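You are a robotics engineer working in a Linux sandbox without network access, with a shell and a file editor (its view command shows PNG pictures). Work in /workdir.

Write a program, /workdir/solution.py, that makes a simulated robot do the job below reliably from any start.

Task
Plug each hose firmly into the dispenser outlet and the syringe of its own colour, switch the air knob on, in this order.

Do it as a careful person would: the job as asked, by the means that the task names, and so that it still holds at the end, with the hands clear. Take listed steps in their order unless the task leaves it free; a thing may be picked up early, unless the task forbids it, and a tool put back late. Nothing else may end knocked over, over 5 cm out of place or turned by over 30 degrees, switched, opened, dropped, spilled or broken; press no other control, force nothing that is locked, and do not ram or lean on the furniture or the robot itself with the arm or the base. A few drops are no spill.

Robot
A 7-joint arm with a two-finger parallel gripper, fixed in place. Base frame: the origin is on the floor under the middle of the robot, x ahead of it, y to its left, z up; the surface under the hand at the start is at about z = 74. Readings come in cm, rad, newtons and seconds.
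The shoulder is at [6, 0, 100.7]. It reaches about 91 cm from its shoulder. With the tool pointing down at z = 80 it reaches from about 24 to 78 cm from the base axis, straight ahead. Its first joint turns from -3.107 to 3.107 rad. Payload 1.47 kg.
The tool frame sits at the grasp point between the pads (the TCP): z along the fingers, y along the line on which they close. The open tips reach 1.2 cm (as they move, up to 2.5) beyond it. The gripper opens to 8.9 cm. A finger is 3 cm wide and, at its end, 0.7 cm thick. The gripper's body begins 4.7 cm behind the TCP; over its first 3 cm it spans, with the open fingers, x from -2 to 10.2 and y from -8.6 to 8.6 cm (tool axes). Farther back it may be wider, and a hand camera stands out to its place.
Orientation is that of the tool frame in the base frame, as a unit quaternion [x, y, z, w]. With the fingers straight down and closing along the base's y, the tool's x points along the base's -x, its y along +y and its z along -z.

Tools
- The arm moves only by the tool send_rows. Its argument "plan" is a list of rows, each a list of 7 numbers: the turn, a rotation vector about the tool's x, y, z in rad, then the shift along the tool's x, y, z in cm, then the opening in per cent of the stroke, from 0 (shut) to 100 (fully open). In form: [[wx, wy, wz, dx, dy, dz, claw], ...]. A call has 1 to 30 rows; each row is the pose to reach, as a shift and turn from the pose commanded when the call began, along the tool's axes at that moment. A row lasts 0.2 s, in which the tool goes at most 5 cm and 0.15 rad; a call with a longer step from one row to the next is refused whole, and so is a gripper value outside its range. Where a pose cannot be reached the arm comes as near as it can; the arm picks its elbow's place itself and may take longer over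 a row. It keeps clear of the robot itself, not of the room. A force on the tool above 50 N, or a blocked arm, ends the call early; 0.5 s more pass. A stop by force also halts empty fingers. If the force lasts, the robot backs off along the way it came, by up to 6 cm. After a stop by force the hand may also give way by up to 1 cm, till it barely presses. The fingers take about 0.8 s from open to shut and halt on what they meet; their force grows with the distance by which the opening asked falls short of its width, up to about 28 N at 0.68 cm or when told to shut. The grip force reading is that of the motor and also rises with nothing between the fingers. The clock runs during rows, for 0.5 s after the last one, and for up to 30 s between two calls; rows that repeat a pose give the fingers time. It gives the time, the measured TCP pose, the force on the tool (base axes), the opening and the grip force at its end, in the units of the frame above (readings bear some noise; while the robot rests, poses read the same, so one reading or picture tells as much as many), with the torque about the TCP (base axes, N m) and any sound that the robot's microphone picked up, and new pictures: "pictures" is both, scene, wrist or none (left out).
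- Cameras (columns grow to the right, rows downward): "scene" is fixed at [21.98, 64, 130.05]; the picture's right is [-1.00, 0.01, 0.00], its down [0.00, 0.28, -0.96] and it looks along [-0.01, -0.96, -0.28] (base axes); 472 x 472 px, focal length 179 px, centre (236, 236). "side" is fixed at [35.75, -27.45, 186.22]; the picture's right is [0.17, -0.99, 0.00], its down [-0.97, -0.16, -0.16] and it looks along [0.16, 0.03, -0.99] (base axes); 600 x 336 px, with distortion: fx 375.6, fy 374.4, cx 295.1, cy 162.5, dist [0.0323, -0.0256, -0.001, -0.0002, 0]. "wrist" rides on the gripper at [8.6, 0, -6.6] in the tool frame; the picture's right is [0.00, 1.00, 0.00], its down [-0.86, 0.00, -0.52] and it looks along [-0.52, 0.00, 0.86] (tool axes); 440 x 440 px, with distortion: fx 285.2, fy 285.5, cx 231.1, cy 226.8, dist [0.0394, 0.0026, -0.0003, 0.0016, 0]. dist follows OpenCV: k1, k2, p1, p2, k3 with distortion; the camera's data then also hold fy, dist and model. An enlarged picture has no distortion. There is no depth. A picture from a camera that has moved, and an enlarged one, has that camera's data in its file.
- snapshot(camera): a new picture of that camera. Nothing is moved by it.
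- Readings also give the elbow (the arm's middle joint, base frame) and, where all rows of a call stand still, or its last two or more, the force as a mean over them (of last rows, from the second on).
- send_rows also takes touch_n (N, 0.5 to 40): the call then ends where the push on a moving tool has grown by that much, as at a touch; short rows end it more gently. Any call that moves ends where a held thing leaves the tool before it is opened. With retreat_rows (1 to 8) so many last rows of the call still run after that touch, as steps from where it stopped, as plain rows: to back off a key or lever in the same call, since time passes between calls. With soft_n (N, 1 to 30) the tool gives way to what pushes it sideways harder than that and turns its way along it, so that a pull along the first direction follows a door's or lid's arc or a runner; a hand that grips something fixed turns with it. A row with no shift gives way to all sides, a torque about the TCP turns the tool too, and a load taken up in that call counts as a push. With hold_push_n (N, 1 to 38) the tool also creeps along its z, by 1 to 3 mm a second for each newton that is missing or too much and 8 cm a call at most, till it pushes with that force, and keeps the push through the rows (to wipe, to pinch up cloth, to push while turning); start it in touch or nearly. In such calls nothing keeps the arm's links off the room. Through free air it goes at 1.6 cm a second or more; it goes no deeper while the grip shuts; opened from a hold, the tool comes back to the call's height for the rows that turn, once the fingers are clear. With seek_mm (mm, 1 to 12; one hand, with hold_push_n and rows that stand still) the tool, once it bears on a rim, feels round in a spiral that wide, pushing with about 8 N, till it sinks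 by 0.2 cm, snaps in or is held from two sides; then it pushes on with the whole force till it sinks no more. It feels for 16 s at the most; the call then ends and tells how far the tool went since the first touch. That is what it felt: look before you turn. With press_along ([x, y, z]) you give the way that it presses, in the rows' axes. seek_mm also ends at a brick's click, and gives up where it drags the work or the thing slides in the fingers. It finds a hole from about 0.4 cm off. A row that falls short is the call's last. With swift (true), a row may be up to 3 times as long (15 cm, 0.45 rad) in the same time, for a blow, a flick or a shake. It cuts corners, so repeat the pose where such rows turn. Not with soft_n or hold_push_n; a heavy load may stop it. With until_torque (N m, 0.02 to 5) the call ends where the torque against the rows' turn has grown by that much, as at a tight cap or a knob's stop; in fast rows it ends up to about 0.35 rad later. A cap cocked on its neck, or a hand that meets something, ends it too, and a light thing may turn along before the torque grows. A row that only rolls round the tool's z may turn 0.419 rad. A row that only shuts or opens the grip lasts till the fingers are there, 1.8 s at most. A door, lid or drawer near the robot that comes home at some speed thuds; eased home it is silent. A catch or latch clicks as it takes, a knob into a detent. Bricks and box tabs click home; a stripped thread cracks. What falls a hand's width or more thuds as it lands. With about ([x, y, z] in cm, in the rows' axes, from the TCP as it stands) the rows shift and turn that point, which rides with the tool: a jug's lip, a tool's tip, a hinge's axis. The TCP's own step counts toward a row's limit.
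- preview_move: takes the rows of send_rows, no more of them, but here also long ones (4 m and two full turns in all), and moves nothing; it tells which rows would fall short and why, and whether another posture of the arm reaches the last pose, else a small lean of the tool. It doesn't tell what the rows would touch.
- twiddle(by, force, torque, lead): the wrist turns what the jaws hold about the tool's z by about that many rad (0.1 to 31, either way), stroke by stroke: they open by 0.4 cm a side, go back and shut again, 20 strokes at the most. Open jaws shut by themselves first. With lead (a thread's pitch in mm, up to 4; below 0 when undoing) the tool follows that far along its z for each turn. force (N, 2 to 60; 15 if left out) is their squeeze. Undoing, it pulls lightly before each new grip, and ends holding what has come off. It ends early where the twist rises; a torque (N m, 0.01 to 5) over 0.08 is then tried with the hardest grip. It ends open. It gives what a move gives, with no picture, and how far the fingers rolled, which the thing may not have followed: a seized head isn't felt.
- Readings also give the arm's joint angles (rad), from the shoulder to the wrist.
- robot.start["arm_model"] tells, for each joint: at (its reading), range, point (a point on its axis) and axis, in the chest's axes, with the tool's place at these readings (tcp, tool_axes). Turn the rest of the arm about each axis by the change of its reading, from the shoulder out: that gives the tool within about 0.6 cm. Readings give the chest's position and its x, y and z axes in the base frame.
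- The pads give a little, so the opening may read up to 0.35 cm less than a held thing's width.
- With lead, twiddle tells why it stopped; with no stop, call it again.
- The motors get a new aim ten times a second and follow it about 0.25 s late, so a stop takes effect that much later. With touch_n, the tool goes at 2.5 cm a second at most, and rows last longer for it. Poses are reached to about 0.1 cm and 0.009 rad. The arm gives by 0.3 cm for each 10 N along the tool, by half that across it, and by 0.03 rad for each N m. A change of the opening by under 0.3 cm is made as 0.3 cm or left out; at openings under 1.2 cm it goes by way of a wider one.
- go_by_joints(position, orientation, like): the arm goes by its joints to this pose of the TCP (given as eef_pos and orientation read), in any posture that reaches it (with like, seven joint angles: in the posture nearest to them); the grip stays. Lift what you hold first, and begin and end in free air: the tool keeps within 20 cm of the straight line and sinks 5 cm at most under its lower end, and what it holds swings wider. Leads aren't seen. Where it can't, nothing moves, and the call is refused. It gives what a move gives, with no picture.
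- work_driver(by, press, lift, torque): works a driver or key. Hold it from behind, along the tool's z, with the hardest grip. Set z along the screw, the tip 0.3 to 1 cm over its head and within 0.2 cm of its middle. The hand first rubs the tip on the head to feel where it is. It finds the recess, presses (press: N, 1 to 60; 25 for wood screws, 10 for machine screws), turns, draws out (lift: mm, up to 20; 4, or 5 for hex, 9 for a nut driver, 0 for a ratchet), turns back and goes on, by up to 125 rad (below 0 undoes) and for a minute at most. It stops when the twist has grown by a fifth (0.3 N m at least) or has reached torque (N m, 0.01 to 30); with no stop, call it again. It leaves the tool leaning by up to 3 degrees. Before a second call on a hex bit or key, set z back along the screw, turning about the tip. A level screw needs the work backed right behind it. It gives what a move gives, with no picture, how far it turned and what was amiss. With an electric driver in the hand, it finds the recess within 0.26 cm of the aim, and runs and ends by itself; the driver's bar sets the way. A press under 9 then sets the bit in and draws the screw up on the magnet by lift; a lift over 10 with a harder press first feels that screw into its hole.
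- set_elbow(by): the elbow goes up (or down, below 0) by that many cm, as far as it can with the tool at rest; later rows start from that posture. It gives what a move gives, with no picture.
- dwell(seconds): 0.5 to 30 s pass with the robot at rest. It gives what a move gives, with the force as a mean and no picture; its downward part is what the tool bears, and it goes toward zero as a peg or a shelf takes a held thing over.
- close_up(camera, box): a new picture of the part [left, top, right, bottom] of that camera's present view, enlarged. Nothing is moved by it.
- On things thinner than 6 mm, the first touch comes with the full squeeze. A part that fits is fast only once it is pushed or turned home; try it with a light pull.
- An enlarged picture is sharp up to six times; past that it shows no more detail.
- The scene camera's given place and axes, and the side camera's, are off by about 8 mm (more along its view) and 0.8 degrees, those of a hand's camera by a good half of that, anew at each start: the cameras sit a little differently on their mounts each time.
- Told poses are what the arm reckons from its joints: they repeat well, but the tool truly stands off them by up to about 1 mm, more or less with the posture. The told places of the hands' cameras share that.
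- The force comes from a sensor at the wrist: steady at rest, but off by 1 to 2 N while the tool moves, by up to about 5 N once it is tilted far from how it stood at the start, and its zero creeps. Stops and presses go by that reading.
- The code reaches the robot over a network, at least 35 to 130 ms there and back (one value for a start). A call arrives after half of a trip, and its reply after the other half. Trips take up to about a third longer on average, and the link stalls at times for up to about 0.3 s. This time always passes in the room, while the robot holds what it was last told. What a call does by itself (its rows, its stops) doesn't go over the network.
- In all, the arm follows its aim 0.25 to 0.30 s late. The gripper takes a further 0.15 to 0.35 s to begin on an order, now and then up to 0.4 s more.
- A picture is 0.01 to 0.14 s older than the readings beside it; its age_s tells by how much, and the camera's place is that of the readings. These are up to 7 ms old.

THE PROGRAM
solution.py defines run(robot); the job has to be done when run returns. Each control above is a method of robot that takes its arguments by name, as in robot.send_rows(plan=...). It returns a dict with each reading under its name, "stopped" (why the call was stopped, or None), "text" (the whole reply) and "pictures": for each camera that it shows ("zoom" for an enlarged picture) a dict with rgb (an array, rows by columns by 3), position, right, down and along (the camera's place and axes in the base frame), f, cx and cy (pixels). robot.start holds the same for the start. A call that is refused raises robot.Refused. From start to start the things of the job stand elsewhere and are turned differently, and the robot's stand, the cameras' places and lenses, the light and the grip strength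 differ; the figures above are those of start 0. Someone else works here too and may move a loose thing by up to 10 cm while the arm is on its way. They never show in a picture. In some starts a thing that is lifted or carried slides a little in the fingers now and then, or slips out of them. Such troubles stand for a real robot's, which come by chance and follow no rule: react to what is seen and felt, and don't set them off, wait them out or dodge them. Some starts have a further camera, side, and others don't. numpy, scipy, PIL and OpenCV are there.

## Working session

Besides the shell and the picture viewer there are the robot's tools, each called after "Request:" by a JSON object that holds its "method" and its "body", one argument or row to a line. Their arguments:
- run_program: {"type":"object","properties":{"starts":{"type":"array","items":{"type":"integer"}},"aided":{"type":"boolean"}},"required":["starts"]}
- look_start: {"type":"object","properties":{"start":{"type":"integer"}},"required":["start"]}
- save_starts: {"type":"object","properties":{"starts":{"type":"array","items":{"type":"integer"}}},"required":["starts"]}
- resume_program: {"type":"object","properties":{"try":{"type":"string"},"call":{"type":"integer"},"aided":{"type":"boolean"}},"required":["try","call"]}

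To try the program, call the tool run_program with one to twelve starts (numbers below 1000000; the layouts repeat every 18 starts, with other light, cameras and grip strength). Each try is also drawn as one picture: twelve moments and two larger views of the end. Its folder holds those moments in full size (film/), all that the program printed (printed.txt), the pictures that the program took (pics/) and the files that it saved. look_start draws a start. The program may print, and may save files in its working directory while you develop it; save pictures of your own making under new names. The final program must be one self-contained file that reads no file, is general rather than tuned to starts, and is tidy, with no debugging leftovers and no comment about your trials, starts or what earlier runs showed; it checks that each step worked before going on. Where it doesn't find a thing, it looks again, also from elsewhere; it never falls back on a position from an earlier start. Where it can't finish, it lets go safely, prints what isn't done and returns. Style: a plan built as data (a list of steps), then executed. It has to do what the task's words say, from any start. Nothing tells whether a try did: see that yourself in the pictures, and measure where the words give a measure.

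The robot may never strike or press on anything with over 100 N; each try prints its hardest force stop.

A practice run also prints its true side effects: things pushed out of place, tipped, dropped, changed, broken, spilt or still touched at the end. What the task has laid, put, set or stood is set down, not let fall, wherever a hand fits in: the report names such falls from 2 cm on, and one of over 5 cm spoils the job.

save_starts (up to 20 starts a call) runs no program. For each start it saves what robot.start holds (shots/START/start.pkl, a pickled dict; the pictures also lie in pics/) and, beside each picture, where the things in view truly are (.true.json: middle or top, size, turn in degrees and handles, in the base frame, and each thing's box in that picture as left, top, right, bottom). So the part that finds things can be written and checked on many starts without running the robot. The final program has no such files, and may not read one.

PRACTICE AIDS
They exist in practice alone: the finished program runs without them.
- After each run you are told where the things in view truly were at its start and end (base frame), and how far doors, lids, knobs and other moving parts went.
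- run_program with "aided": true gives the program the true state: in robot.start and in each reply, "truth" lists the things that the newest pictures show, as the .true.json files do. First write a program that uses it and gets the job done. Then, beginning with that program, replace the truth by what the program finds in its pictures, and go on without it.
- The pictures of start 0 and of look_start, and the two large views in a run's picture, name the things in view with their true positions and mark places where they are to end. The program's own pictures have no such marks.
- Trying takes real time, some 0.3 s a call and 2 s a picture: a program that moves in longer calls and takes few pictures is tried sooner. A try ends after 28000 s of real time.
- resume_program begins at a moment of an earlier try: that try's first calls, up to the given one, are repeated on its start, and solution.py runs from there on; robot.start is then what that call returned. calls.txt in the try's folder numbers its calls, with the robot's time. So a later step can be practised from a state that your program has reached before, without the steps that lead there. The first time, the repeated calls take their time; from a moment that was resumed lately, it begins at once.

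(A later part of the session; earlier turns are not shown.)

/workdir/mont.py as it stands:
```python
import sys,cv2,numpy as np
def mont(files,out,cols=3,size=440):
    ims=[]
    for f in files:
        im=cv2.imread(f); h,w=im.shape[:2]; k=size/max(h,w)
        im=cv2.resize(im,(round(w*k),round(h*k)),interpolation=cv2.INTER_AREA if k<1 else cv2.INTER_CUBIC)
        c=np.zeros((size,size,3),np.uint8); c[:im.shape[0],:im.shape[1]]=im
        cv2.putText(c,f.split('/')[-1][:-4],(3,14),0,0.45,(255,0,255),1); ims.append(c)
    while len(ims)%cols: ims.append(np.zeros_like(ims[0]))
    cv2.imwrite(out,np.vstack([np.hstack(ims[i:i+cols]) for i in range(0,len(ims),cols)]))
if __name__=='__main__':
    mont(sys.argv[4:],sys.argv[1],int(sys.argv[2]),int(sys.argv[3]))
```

```bash
cd /workdir; cat src/c_bench.py
```

```text
# ---------------------------------------------------------------------------- the bench

@dataclass(frozen=True)
class Style:
    """How the hand stands for one kind of socket. Headings count from the way into the outlets."""
    heading: float          # of the hand at the socket
    pick_pitches: tuple     # of the hand as it takes the plug, the best first
    pitch: float            # of the hand at the socket, after the best pick
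    lead: float             # how far the fingers' front corner is ahead of the plug's middle
    shoulder_pitch: float   # of the hand as it pushes a plug from behind
    rest_heading: float     # the handiest way for the plug to lie


STYLES = {'outlet': Style(0.0, (12 * DEG,), 12 * DEG, 0.9, 45 * DEG, 80 * DEG),
          'syringe': Style(-170 * DEG, (52 * DEG, 43 * DEG, 34 * DEG), -38 * DEG, 1.3, -38 * DEG, -80 * DEG)}


@dataclass(eq=False)
class Socket:
    kind: str
    colour: str
    hole: np.ndarray
    state: str = 'empty'    # then 'started' with a plug part way in, then 'home'
    snapped: bool = False   # whether its plug was heard to snap in
    presses: int = 0        # how often its plug was pressed with full force

    @property
    def plugged(self):
        return self.state != 'empty'

    def __str__(self):
        return f'{self.colour} {self.kind}'


class Bench:
    """The dispenser, the syringes and what else the arm must keep clear of.

    Its frame stands under the knob: x leads into the outlets, y to the left, z is the height.
    """

    DISPENSER = [((-4.6, -11.6, 0), (5.5, 7.6, TABLE + 8.6)), ((-1.6, -13.8, 0), (1.6, 9.8, TABLE + 0.7)),
                 ((-1.6, -1.6, 0), (1.6, 1.6, TABLE + 11.3))]
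    ON = -45 * DEG
    SILL_AND_WALL = [((-200, -200, 98.5), (-21, -45.5, 104)), ((-200, -200, 0), (200, -65, 300))]

    def __init__(self, knob, syringes, shoulder):
        self.knob, self.shoulder = knob, shoulder
        self.sockets = [Socket('syringe', colour, hole) for colour, hole in syringes.items()]
        self.settle()

    def settle(self):
        """Work out the frame and the obstacles from where the holes now are."""
        rows = [np.array([socket.hole for socket in self.of(kind)]) for kind in STYLES if self.of(kind)]
        along = np.linalg.svd(np.vstack([row - row.mean(0) for row in rows])[:, :2])[2][0]
        inward = np.array([-along[1], along[0], 0])
        self.heading = heading_of(inward * np.sign(inward @ (self.knob - self.shoulder)))
        self.frame = Pose(self.knob * [1, 1, 0], spin(self.heading * UP))
        caps = self.frame.local([socket.hole for socket in self.of('syringe')])
        low, high = caps.min(0) * [1, 1, 0], caps.max(0) * [1, 1, 0]
        self.rack = [(low + [-3.6, -2.8, 0], high + [3.2, 3.5, TABLE + 0.45]),
                     (low + [-1.0, -5.0, 0], high + [1.6, 5.6, TABLE + 0.7]),
                     (low + [1.5, -2.8, 0], high + [2.7, 3.5, TABLE + 9.6])]
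        self.columns = [(cap * [1, 1, 0] - [1.4, 1.7, 0], cap + [1.4, 1.7, 0]) for cap in caps]
        self.front = min(low[0], self.DISPENSER[0][0][0])

    def of(self, kind):
        return [socket for socket in self.sockets if socket.kind == kind]

    def ranked(self, kind):
        """The sockets of that kind, from the one nearest to the other kind outwards."""
        middle = np.mean([socket.hole for socket in self.sockets], axis=0)
        return sorted(self.of(kind), key=lambda socket: np.linalg.norm(socket.hole - middle))

    def partner(self, socket):
        return next(other for other in self.sockets if other.colour == socket.colour and other is not socket)

    def way_in(self, socket):
        return -UP if socket.kind == 'syringe' else self.frame.R[:, 0]

    def attitude(self, heading, pitch):
        return attitude(self.heading + heading, pitch)

    def seated(self, socket):
        """The pose of a plug that is home in socket."""
        way = self.way_in(socket)
        return Pose(socket.hole - BODY / 2 * way, np.column_stack([way, self.frame.R[:, 1], np.cross(way, self.frame.R[:, 1])]))

    def plug_boxes(self):
        ends = [self.frame.local([socket.hole, socket.hole - 4.5 * self.way_in(socket)])
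                for socket in self.sockets if socket.plugged]
        return [(end.min(0) - CORNER, end.max(0) + CORNER) for end in ends]

    def boxes(self):
        return self.DISPENSER + self.rack + self.columns + self.plug_boxes()

    def gap(self, points, boxes):
        """The least distance from points to boxes, below zero inside one."""
        boxes = np.array(boxes, float)
        local = self.frame.local(points)[:, None]
        beyond = np.maximum(boxes[:, 0] - local, local - boxes[:, 1])
        return (np.linalg.norm(np.maximum(beyond, 0), axis=2) + np.minimum(beyond.max(2), 0)).min()

    def hide(self, view):
        """Blank out the coloured parts of the dispenser and the syringes in view, with their plugs."""
        shapes = [self.frame(corners(np.add(low, [-0.5, -0.5, TABLE + 2.2]), np.add(high, 0.5))) for low, high in self.columns]
        shapes += [self.frame(corners(low - 0.3, high + 0.3)) for low, high in self.plug_boxes()]
        shapes += [socket.hole + corners((-0.2, -2.1, -2.1), (0.2, 2.1, 2.1)) @ self.frame.R.T for socket in self.of('outlet')]
        for shape in shapes:
            view.hidden |= view.outline(shape)
        return view


class Canopy:
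    """How high the hoses of those colours hang over each spot in front of the station, as views show it."""

    CELL = 0.6

    def __init__(self, bench, views=(), colours=()):
        self.frame = Pose(bench.frame([bench.front - 24, -46, TABLE + 3]), bench.frame.R)
        self.top = np.zeros((40, 100))
        cells = self.frame(np.moveaxis(np.indices((40, 100, 40)), 0, -1) * self.CELL)
        for colour in colours:
            labels, _ = ndimage.label(carve(views, colour, cells.reshape(-1, 3)).reshape(40, 100, 40), np.ones((3, 3, 3)))
            hung = (labels > 0) & (np.bincount(labels.ravel())[labels] >= 15)
            self.top = np.maximum(self.top, (hung * cells[..., 2]).max(2))
        self.top = ndimage.grey_dilation(self.top, footprint=disc(2))

    def covers(self, points):
        cells = self.frame.local(points)[:, :2] / self.CELL
        return (ndimage.map_coordinates(self.top, cells.T, order=0) > points[:, 2] - 0.5).any()


@dataclass(frozen=True)
class Grip:
    """A grip on something that lies on the table. The fingers' lowest edge comes down over spot."""
    spot: np.ndarray
    heading: float
    pitch: float
    thickness: float = 2 * CORNER
    opening: float = 2.7
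    height: float = 0.1

    def pose(self):
        axes = attitude(self.heading, self.pitch)
        lowest = axes @ [-PAD * np.sign(self.pitch), 0, reach_of_fingers(self.thickness)]
        return Pose(np.r_[self.spot[:2], TABLE + self.height] - lowest, axes)

    def resembles(self, other):
        return (np.linalg.norm(self.spot - other.spot) < 1.0 and abs(wrap(self.heading - other.heading)) < 10 * DEG
                and abs(self.pitch - other.pitch) < 3 * DEG and abs(self.height - other.height) < 0.3)

    def footprint(self, skip):
        """Points on the table that the fingers come down on or sweep over, but for skip next to the thing."""
        tip = reach_of_fingers(self.opening)
        edge = self.pose()([[x, 0, z] for x in np.linspace(-PAD, PAD, 13) for z in np.linspace(tip - 2, tip, 9)])
        along = (edge[edge[:, 2] < TABLE + self.height + 0.7] - self.spot) @ towards(self.heading)
        across = np.arange(self.thickness / 2 + skip, self.opening / 2 + 0.85, 0.12)
        points = [[x, y, 0] for x in np.arange(along.min(), along.max(), 0.15) for y in (*across, *-across)]
        return Pose(np.r_[self.spot[:2], TABLE + HOSE / 2], spin(self.heading * UP))(points)


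class Tangle:
    """What lies in the fingers' way round a plug of that colour, as one view shows it."""

    def __init__(self, view, colour, plug):
        self.view = view
        self.others = view.clutter & ~view.mask(colour)
        self.all = view.clutter & ~view.outline(plug(PLUG_BODY * 1.15))
        self.plugs = np.any([view.thick(view.mask(each)) for each in COLOURS], axis=0) & self.all
        self.loose = [(each, other) for each in COLOURS if each != colour for other in find_plugs(view, each)]
        for each, other in self.loose:
            self.plugs |= view.outline(other(PLUG_PIN)) | view.outline(other(PLUG_FERRULE))
            self.plugs |= view.outline(other(PLUG_NECK)) & view.mask(each)

    def share(self, mask, points):
        return self.view.sample(mask, points, outside=1).mean()

    def covers(self, plug):
        """Whether another hose lies across plug."""
        return self.share(self.others, plug([[x, 0, 0.4] for x in np.arange(-2.8, TIP, 0.1)])) > 0.05

    def fouling(self, plug, laid):
        """How badly the hose sweeps over other plugs, or comes to lie on them, when plug goes to laid."""
        lines = np.linspace(plug([-13, 0, 0]), np.linspace(plug.p, laid.p, 9)[3:], 25)
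        gaps = [np.linalg.norm(lines - other.p, axis=2).min(0) for _, other in self.loose]
        return sum(max(0.0, 3 - gap[-1]) + max(0.0, 2 - gap.min()) for gap in gaps)

    def spares(self, grip):
        """Whether the fingers miss the other plugs and, unless they stay above them, the hoses."""
        hoses = [] if grip.height > HOSE else [(self.all, 0.2), (self.others, -0.04)]
        return all(self.share(mask, grip.footprint(skip)) < 0.012 for mask, skip in [(self.plugs, 0.2), *hoses])


def plug_grip(plug, style, pitch):
    """A grip with which a plug goes into a socket of that style. The pitch counts from the plug's own."""
    front = np.array([style.lead, 0, Grip.height - FLAT + 2 * PAD * np.sin(pitch)])
    lowest = min(plug([front, front - 2 * PAD * attitude(0, pitch)[:, 0]]), key=lambda corner: corner[2])
    return Grip(lowest, heading_of(plug.R[:, 0]), pitch - tilt_of(plug), height=lowest[2] - TABLE)


def spare_grips(plug):
    """Grips on a plug that serve to shift it, the handiest first."""
    heading, grips = heading_of(plug.R[:, 0]), []
    for flip, pitch, ahead, skew in itertools.product((0, np.pi), np.array([0, -15, 12, 25, 40, 52, 56]) * DEG,
                                                      (0.0, 0.7, -0.7, 1.25), np.array([0, 15, -15]) * DEG):
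        grip = Grip(plug.p + ahead * towards(heading), heading + flip + skew, pitch)
        cost = abs(pitch) + abs(ahead) + flip / 4 + 6 * abs(skew)
        grips.append((cost, grip))
        if abs(pitch) < 30 * DEG and not skew:
            grips.append((3 + cost + 3 * abs(pitch), replace(grip, height=HOSE + 0.06)))
    return [grip for _, grip in sorted(grips, key=lambda pair: pair[0])]


def hose_grips(hose, end):
    """Grips on the stretches of a hose, those near the point end and upright first."""
    grips = [Grip(point, along + flip, pitch, HOSE, 1.8) for point, along in hose for flip in (0, np.pi)
             for pitch in np.array([0, -15, 12, 25, 40]) * DEG if np.linalg.norm(point - end) > 3]
    return sorted(grips, key=lambda grip: np.linalg.norm(grip.spot - end) + 4 * abs(grip.pitch))


class Pilot:
    """Takes the hand about the bench without touching anything."""

    HIGH = TABLE + 25
    FOLDED = 2.7    # the elbow angle beyond which the arm is in its own way when it swings

    def __init__(self, arm, bench):
        self.arm, self.bench, self.chain = arm, bench, arm.chain
        self.canopy = Canopy(bench)

    def clearance(self, pose, width, joints=None, held=None):
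        """The room round the hand, the plug that it holds and, given the joints, the forearm."""
        hand = pose(hand_points(round(width, 1)))
        points = hand if held is None else np.vstack([hand, (pose * held)(np.vstack([PLUG_BODY, PLUG_PIN]))])
        bulk = hand[hand_points(round(width, 1))[:, 2] < -4.5]
        room = min(self.bench.gap(points, self.bench.boxes()), self.bench.gap(hand, self.bench.SILL_AND_WALL) - 1.5,
                   bulk[:, 2].min() - TABLE - 1.4)
        if joints is not None:
            elbow, wrist = self.chain.forward(joints)[1][[3, 5]]
            links = np.vstack([np.linspace(elbow, wrist, 8), np.linspace(wrist, pose([0, 0, -25]), 3)])
            room = min(room, self.bench.gap(links, self.bench.SILL_AND_WALL) - 7, self.chain.off_post(joints))
        return room

    def passable(self, route, width, margin, held=None):
        """Whether the arm can follow the straight lines through route, with that much room or as much as at its ends."""
        joints = self.chain.posture(route[0])
        ends = [(pose.p, self.clearance(pose, width, held=held)) for pose in (route[0], route[-1])]
        for start, end in zip(route, route[1:]):
            for pose in self.chain.line(start, end, 2.0, 0.15):
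                joints = None if joints is None else self.chain.solve(pose, joints, centring=2)
                needed = min(margin, *[room - 0.15 + 0.1 * np.linalg.norm(pose.p - point) for point, room in ends])
                if joints is None or self.clearance(pose, width, joints, held) < needed:
                    return False
        return True

    def snags(self, route, width, depth=30.0):
        """Whether the hand, back to that depth, comes under or against a hanging hose on the way through route."""
        hand = hand_points(width)[hand_points(width)[:, 2] > -depth]
        poses = itertools.chain(route[:1], *[self.chain.line(*leg, 1.5, 0.15) for leg in zip(route, route[1:])])
        return self.canopy.top.any() and any(self.canopy.covers(pose(hand)) for pose in poses)

    def admits(self, pose, width, margin):
        if self.clearance(pose, width) < margin or abs(self.chain.heading(pose) - self.chain.bearing(pose.p)) > 172 * DEG:
            return False
        joints = self.chain.posture(pose)
        return joints is not None and self.clearance(pose, width, joints) >= margin

    def hub(self):
        return Pose(self.bench.frame([-19, -10, self.HIGH + 5]), self.bench.attitude(0, 10 * DEG))

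    def exits(self, pose, width):
        """Poses in the open, above pose or towards the hub, from which the arm may swing."""
        raised = pose + max(0.0, self.HIGH - pose.p[2]) * UP
        inward = (self.hub().p - raised.p) * [1, 1, 0]
        for share, sink in ((0, 0), (0.3, 0), (0.6, 0), (0.3, 6), (1, 0), (0, -6), (0.6, 9), (1, 9)):
            candidate = raised + share * inward - sink * UP * (pose.p[2] < self.HIGH - sink)
            for _ in range(4):
                if not self.admits(candidate, width, 2.0):
                    break
                if self.chain.posture(candidate)[3] < self.FOLDED:
                    if self.passable([pose, candidate], width, 1.5):
                        yield candidate
                    break
                candidate += 3 * towards(self.chain.bearing(candidate.p)) + 1.5 * UP

    def reaches(self, pose, width):
        return next(self.exits(pose, width), None) is not None

    def swings_clear(self, start, end, width):
        path = [(self.chain.forward(joints)[0], joints) for joints in np.linspace(start, end, 14)]
        floor = min(path[0][0].p[2], path[-1][0].p[2], self.HIGH) - 4
        return all(pose.p[2] > floor and self.clearance(pose, width, joints) > 1.5 for pose, joints in path)

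    def swing_to(self, pose):
        """Swing to a pose in the open, directly or by way of the hub. False where the robot finds no way."""
        arm, posture = self.arm, self.chain.posture(pose)
        if self.swings_clear(arm.joints, posture, arm.width) and arm.swing(pose, posture):
            return True
        note('   via hub')  # DEV
        if not arm.swing(self.hub(), self.chain.posture(self.hub())):
            arm.move(self.hub())
        return arm.swing(pose, posture)

    def leave(self):
        """Take the hand up into the open, by the first exit that the arm can get to."""
        arm = self.arm
        for pose in itertools.chain(self.exits(arm.pose, arm.width), [arm.pose + 6 * UP]):
            with suppress(Short):
                if np.linalg.norm(pose.p - arm.pose.p) > 1.5:
                    arm.move(pose, pace=4.0)
                return
            note('   exit short', self.bench.frame.local(pose.p), self.bench.frame.local(arm.pose.p), arm.joints)  # DEV
        raise Mishap('the hand cannot get into the open')

    def go(self, goal):
        """Take the empty hand to goal, over the top of everything."""
        arm, width = self.arm, self.arm.width
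        if np.linalg.norm(goal.p - arm.pose.p) < 0.3 and np.linalg.norm(spin_of(goal.R @ arm.pose.R.T)) < 0.02:
            return
        self.leave()
        entry = next((entry for entry in self.exits(goal, width) if self.swing_to(entry)), None)
        if entry is None:
            raise Mishap('there is no free way to that place')
        if np.linalg.norm(goal.p - entry.p) > 0.1:
            arm.move(goal, pace=4.0)
```

```bash
cd /workdir; ls runs/045_start102 runs/045_start102/pics runs/045_start102/film; cat runs/045_start102/printed.txt; ls runs | grep -E 'start(12|30|48|66|84|102)$'
```

```text
runs/045_start102:
calls.txt
film
film.png
log.txt
pics
printed.txt
solution.py

runs/045_start102/film:
00_0s.png
01_0s.png
02_7s.png
03_7s.png
04_7s.png
05_13s.png
06_13s.png
07_18s.png
08_18s.png
09_18s.png
10_20s.png
11_20s.png

runs/045_start102/pics:
000_scene.json
000_scene.png
000_side.json
000_side.png
000_wrist.json
000_wrist.png
003_zoom.json
003_zoom.png
013_zoom.json
013_zoom.png
020_zoom.json
020_zoom.png
Not done:
  find the dispenser and the syringes (the arm fell short)
  measure the holes and the knob
  bring the plug for the first syringe to the front
  bring the plug for the second syringe to the front
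  bring the plug for the third syringe to the front
  plug the first outlet
  plug the second outlet
  plug the third outlet
  plug the first syringe
  plug the second syringe
  plug the third syringe
  check all plugs
  switch the air on
  take the hand clear
030_start30
036_start48
042_start66
043_start66
043_start84
045_start102
```

```bash
cd /workdir; grep -B14 -A8 'passed its limit' runs/045_start97/log.txt | cut -c1-220
```

```text
      rocked [-23.41   0.39  -5.13] [ 0.37 -0.03  0.01] 0.76
      35 [-32.56   0.03  -6.15] [ 0.37 -0.03  0.01] 0.76
      4 [-7.43 -0.14  1.04] [ 0.38 -0.02 -0.11] 0.76
      0 [-0.82  0.13  0.35] [ 0.37 -0.02 -0.17] 0.76
      -4 [ 3.32  0.19 -0.11] [ 0.3   0.   -0.28] 0.68
      0 [-0.97 -0.86  0.07] [ 0.3   0.02 -0.3 ] 0.68
383.1 behind red outlet home
   gap red outlet [-0.02  0.05  0.01] 0.99
    blob green [63.47 54.25 74.8 ] 1 overlap 0.88 [0.43 0.  ]
    blob red [47.09 52.5  74.75] 6 overlap 0.94 [0.33 0.  ]
    blob yellow [48.5  40.72 74.76] 3 overlap 0.95 [0.23 0.  ]
398.5 free green syringe [-10.31 -52.33  74.8 ] -89 True [(True, False), (True, False), (True, True)]
   crossings red green [-12.07 -35.95  74.75] [-15.05 -32.81  74.45] [5.72] []
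   shift [-12.07 -35.95  74.75] -84 0 1.732 0.1 [-8.54  1.5   0.  ] 6
   ! 407.2 stopped in row 4: the force on the tool passed its limit at 67 N (the readings are from after the stop); the commanded pose is now the measured one []
   mishap Mishap('the move was stopped: stopped in row 4: the force on the tool passed its limit at 67 N (the readings are from after the stop); the commanded pose is now the measured one')
    blob green [63.49 54.26 74.79] 0 overlap 0.98 [0.4 0. ]
    blob red [47.09 52.52 74.75] 6 overlap 0.94 [0.28 0.  ]
    blob yellow [48.51 40.73 74.76] 4 overlap 0.97 [0.28 0.  ]
416.9 free green syringe [-10.3  -52.34  74.79] -90 True [(True, False), (True, False), (True, True)]
   crossings red green [-12.04 -35.95  74.75] [-15.17 -32.76  74.45] [5.7] []
   shift [-12.04 -35.95  74.75] -84 0 1.732 0.1 [-8.56  3.    0.  ] 6
   ! 425.3 stopped in row 3: the force on the tool passed its limit at 55 N (the readings are from after the stop); the commanded pose is now the measured one []
   mishap Mishap('the move was stopped: stopped in row 3: the force on the tool passed its limit at 55 N (the readings are from after the stop); the commanded pose is now the measured one')
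    blob green [63.5  54.23 74.8 ] 0 overlap 0.88 [0.4 0. ]
    blob red [47.12 52.48 74.75] 6 overlap 0.94 [0.29 0.  ]
    blob yellow [48.53 40.71 74.76] 4 overlap 0.94 [0.25 0.  ]
434.4 free green syringe [-10.33 -52.36  74.8 ] -90 True [(True, False), (True, False), (True, True)]
   crossings red green [-12.08 -35.97  74.75] [-15.06 -32.79  74.45] [5.72] []
   shift [-12.08 -35.97  74.75] -84 12 1.732 0.1 [-8.46  1.51  0.  ] 6
   ! 442.6 stopped in row 3: the force on the tool passed its limit at 74 N (the readings are from after the stop); the commanded pose is now the measured one []
   mishap Mishap('the move was stopped: stopped in row 3: the force on the tool passed its limit at 74 N (the readings are from after the stop); the commanded pose is now the measured one')
    blob green [63.5  54.25 74.79] 0 overlap 0.92 [0.44 0.  ]
    blob red [47.11 52.5  74.75] 6 overlap 0.94 [0.31 0.  ]
    blob yellow [48.53 40.71 74.75] 4 overlap 0.94 [0.24 0.  ]
451.8 free green syringe [-10.31 -52.36  74.79] -90 True [(True, False), (True, False), (True, True)]
   crossings red green [-12.06 -35.97  74.75] [-15.18 -32.78  74.45] [5.68] []
   shift [-12.06 -35.97  74.75] -84 12 1.732 0.1 [-8.48  1.51  0.  ] 6
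   ! 460.4 stopped in row 3: the force on the tool passed its limit at 66 N (the readings are from after the stop); the commanded pose is now the measured one []
   mishap Mishap('the move was stopped: stopped in row 3: the force on the tool passed its limit at 66 N (the readings are from after the stop); the commanded pose is now the measured one')
    blob green [63.47 54.25 74.8 ] 0 overlap 0.87 [0.42 0.  ]
    blob red [47.1  52.51 74.75] 6 overlap 0.92 [0.29 0.  ]
    blob yellow [48.52 40.73 74.76] 4 overlap 0.9 [0.27 0.  ]
469.3 free green syringe [-10.31 -52.33  74.8 ] -90 True [(True, False), (True, False), (True, True)]
   crossings red green [-12.05 -35.96  74.75] [-15.09 -32.74  74.45] [5.65] []
   shift [-12.05 -35.96  74.75] -84 25 1.732 0.1 [-8.53  1.5   0.  ] 6
   ! 480.6 stopped in row 2: the force on the tool changed by as much as was asked; the commanded pose now lies on the row's line, as far along as the tool got []
   down [-0.04 -0.05  2.99] [ 0.4 -1.5 -0.1]
```

View /workdir/runs/045_start102/film.png

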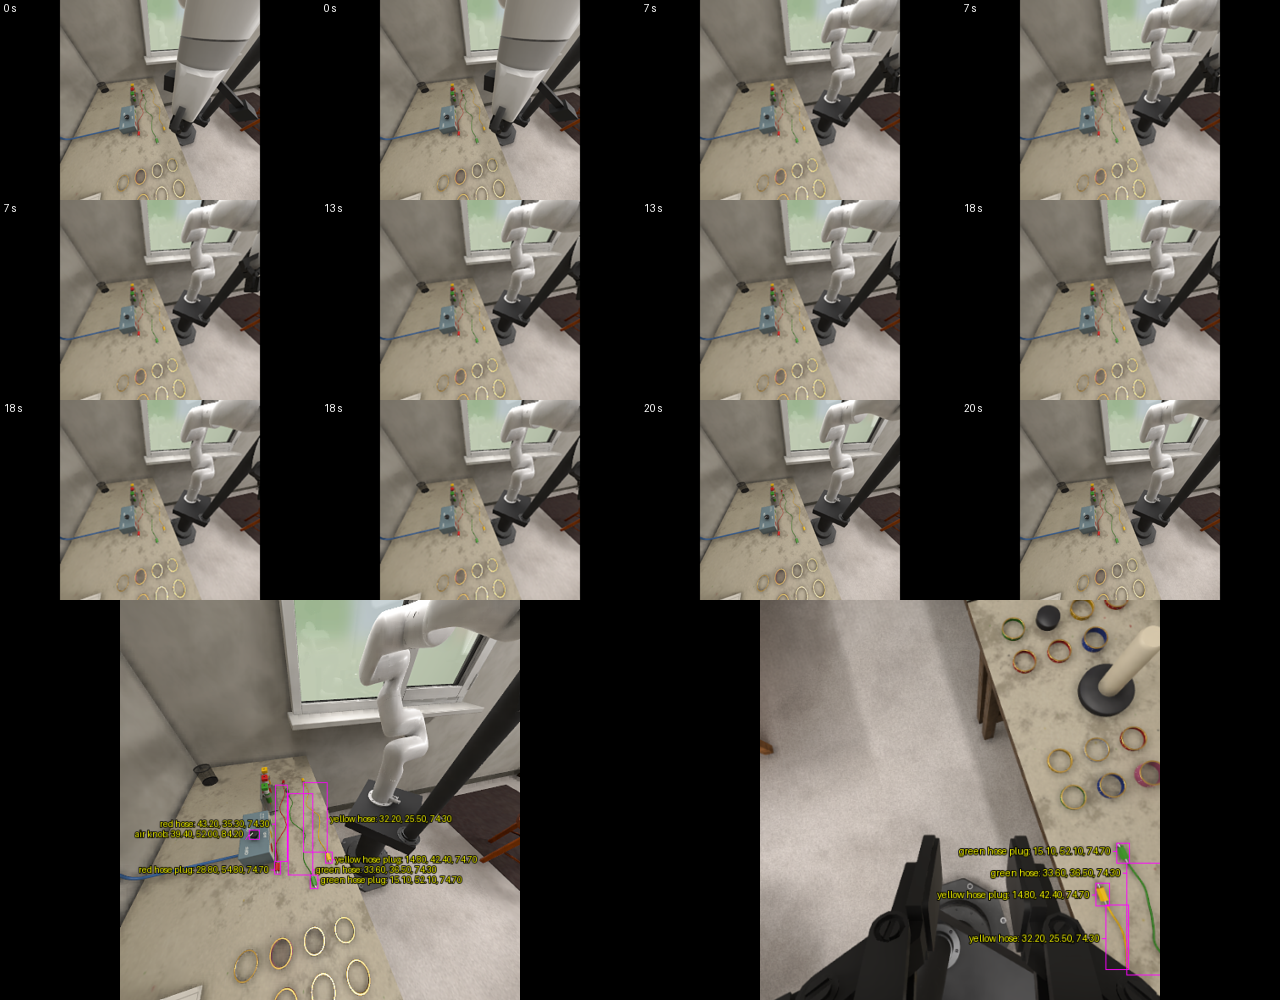

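```bash
cd /workdir; grep -A40 '^469.3 free' runs/045_start97/log.txt | cut -c1-220; awk '$2>395 && $2<430' runs/045_start97/calls.txt; ls runs/045_start97/film; cat pf.py pat.py
```

```text
469.3 free green syringe [-10.31 -52.33  74.8 ] -90 True [(True, False), (True, False), (True, True)]
   crossings red green [-12.05 -35.96  74.75] [-15.09 -32.74  74.45] [5.65] []
   shift [-12.05 -35.96  74.75] -84 25 1.732 0.1 [-8.53  1.5   0.  ] 6
   ! 480.6 stopped in row 2: the force on the tool changed by as much as was asked; the commanded pose now lies on the row's line, as far along as the tool got []
   down [-0.04 -0.05  2.99] [ 0.4 -1.5 -0.1]
   mishap Mishap('the fingers came down on something')
    blob green [63.48 54.25 74.8 ] 0 overlap 0.9 [0.41 0.  ]
    blob red [47.12 52.5  74.75] 6 overlap 0.95 [0.36 0.  ]
    blob yellow [48.53 40.72 74.75] 4 overlap 0.91 [0.23 0.  ]
490.6 free green syringe [-10.31 -52.34  74.8 ] -90 True [(True, False), (True, False), (True, True)]
   crossings red green [-12.06 -35.98  74.75] [-15.08 -32.8   74.45] [5.67] []
   shift [-12.06 -35.98  74.75] -84 40 1.732 0.1 [-8.57  3.    0.  ] 6
   down [-0.04 -0.05  0.03] [ 0.2  0.2 -0.5]
   width 1.67
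    blob green [63.52 54.3  74.79] 0 overlap 0.88 [0.44 0.  ]
    blob red [44.26 44.14 74.76] 8 overlap 0.93 [0.32 0.  ]
    blob yellow [48.54 40.76 74.76] 3 overlap 0.96 [0.26 0.  ]
523.4 free green syringe [-10.26 -52.38  74.79] -90 True [(True, False), (True, False), (True, True)]
   resting 0.989 [(np.float64(0.989), 0)]
   via hub
    blob green [63.45 54.26 74.81] 0 overlap 1.0 [0.32 0.  ]
   relook [-0.   -0.07  0.06] 0.999976600561142 [] [63.45 54.26 74.81] -89.6342556508629
   resting 0.993 [(np.float64(0.993), 0)]
   down [ 0.04  0.02 -0.  ] [ 0.4  0.3 -0.5]
   width 1.67
   inspect [ 0.1  -0.02 -0.  ] [-0.    0.01 -0.02] 0.996 1.67 tip [ 0.1  -0.02 -0.  ]
   carry 41 [array([-10.29, -51.01,  79.5 ]), array([-13.56, -36.14,  89.05]), array([-16.82, -21.27,  94.59]), array([ -6.82, -21.27,  94.59])]
   inspect [-0.01 -0.01 -0.  ] [-0.    0.05 -0.01] 0.992 1.67 tip [-0.01 -0.01 -0.  ]
      touch [-0.67  0.23  2.48] [-0.01 -0.05 -0.25]
      5 [ 0.89 -0.38  3.87] [-0.02 -0.03 -0.29] 1.67
      10 [ 1.47 -0.28  7.35] [-0.04 -0.02 -0.47] 1.67
      14 [ 0.02 -0.09 12.62] [-0.02 -0.04 -0.57] 1.67
      18 [ 0.62 -0.32 17.14] [-0.03 -0.04 -0.66] 1.67
   ! 564.6 None ['heard: snap']
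      22 [ 2.22 -0.99 16.94] [-0.04 -0.02 -1.09] 1.67
      26 [ 0.27 -0.42 25.58] [-0.04 -0.03 -1.09] 1.67
      4 [ 0.94 -0.54  5.22] [-0.03 -0.04 -1.08] 1.67
      0 [-1.09  0.72 -1.5 ] [-0.04 -0.04 -1.09] 1.67
      -4 [-1.98  0.98 -9.01] [-0.04 -0.04 -1.08] 1.67
      0 [ 1.13 -1.33  2.23] [-0.02 -0.03 -1.07] 1.67
571.7 insert green syringe (0, 0) home
248 396.9 s go_by_joints
249 398.5 s send_rows
250 398.6 s close_up
251 398.9 s close_up
252 401.2 s send_rows
253 404.2 s go_by_joints
254 405.8 s send_rows
255 407.2 s send_rows
256 408.8 s send_rows
257 410.4 s send_rows
258 412.1 s send_rows
259 415.1 s go_by_joints
260 416.9 s send_rows
261 416.9 s close_up
262 417.3 s close_up
263 419.7 s send_rows
264 422.8 s go_by_joints
265 424.2 s send_rows
266 425.3 s send_rows
267 426.5 s send_rows
268 428.1 s send_rows
269 429.6 s send_rows
00_0s.png
01_41s.png
02_67s.png
03_106s.png
04_139s.png
05_194s.png
06_240s.png
07_334s.png
08_415s.png
09_568s.png
10_666s.png
11_775s.png
# pf.py run t0 t1 fmin fmax cols size : pictures in a time window, by focal length
exec(open('t42.py').read().split("if __name__")[0])
import subprocess
d=sys.argv[1]; t0,t1,f0,f1=map(float,sys.argv[2:6])
P=[(t,f) for t,f in pics(d) if t0<t<t1 and f0<json.load(open(f[:-4]+'.json'))['f']<f1]
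print([(t,f.split('/')[-1][:3]) for t,f in P])
subprocess.run(['python','mont.py','m.png',sys.argv[6],sys.argv[7],*[f for _,f in P]])
import sys,glob,json,subprocess,re
# pat.py run cols size t1 t2 ... : pictures taken nearest to these times
d=sys.argv[1]; calls=[l.split() for l in open(d+'/calls.txt') if re.match(r'\d+ ',l)]
ts=[float(c[1]) for c in calls if c[3]=='close_up']; fs=sorted(glob.glob(d+'/pics/*zoom.png'),key=lambda f:int(f.split('/')[-1].split('_')[0]))
ts=ts[-len(fs):]
sel=[fs[min(range(len(ts)),key=lambda i:abs(ts[i]-float(t)))] for t in sys.argv[4:]]
print(sel); subprocess.run(['python','mont.py','m.png',sys.argv[2],sys.argv[3],*sel])
```

```bash
cd /workdir; python mont.py m1.png 3 520 runs/045_start102/pics/000_wrist.png runs/045_start102/pics/000_scene.png runs/045_start102/pics/000_side.png runs/045_start102/pics/003_zoom.png runs/045_start102/pics/013_zoom.png runs/045_start102/pics/020_zoom.png; cat runs/045_start102/pics/000_wrist.json runs/045_start102/pics/003_zoom.json; grep -h station runs/043_start84/log.txt runs/043_start66/log.txt | cut -c1-150; python pat.py runs/045_start97 3 520 398.6 398.9 416.9
```

```text
{"position": [-2.47, 50.81, 117.7], "right": [-0.0001, 1.0, 0.0014], "down": [0.8556, -0.0006, 0.5176], "along": [0.5176, 0.0012, -0.8556], "f": 285.2, "cx": 231.1, "cy": 226.8, "fy": 285.5, "dist": [0.0394, 0.0026, -0.0003, 0.0016, 0], "model": "radial", "age_s": 0.037}{"position": [6.21, 43.49, 128.28], "right": [1.0, -0.0052, 0.0023], "down": [-0.0048, -0.9881, -0.1535], "along": [0.0031, 0.1535, -0.9881], "f": 293.1, "cx": 231.3, "cy": 226.3, "age_s": 0.024}station -12 [array([39.96, 51.97, 83.55])] {'red': array([56.1 , 28.97, 88.49]), 'yellow': array([60.71, 24.34, 88.55]), 'green': array([51.52, 33.61,
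station -12 [] None
station -30 [array([39.26, 50.86, 84.64])] {'red': array([55.15, 28.97, 87.97]), 'yellow': array([59.69, 24.41, 87.98]), 'green': array([50.6 , 33.49,
['runs/045_start97/pics/289_zoom.png', 'runs/045_start97/pics/290_zoom.png', 'runs/045_start97/pics/301_zoom.png']
```

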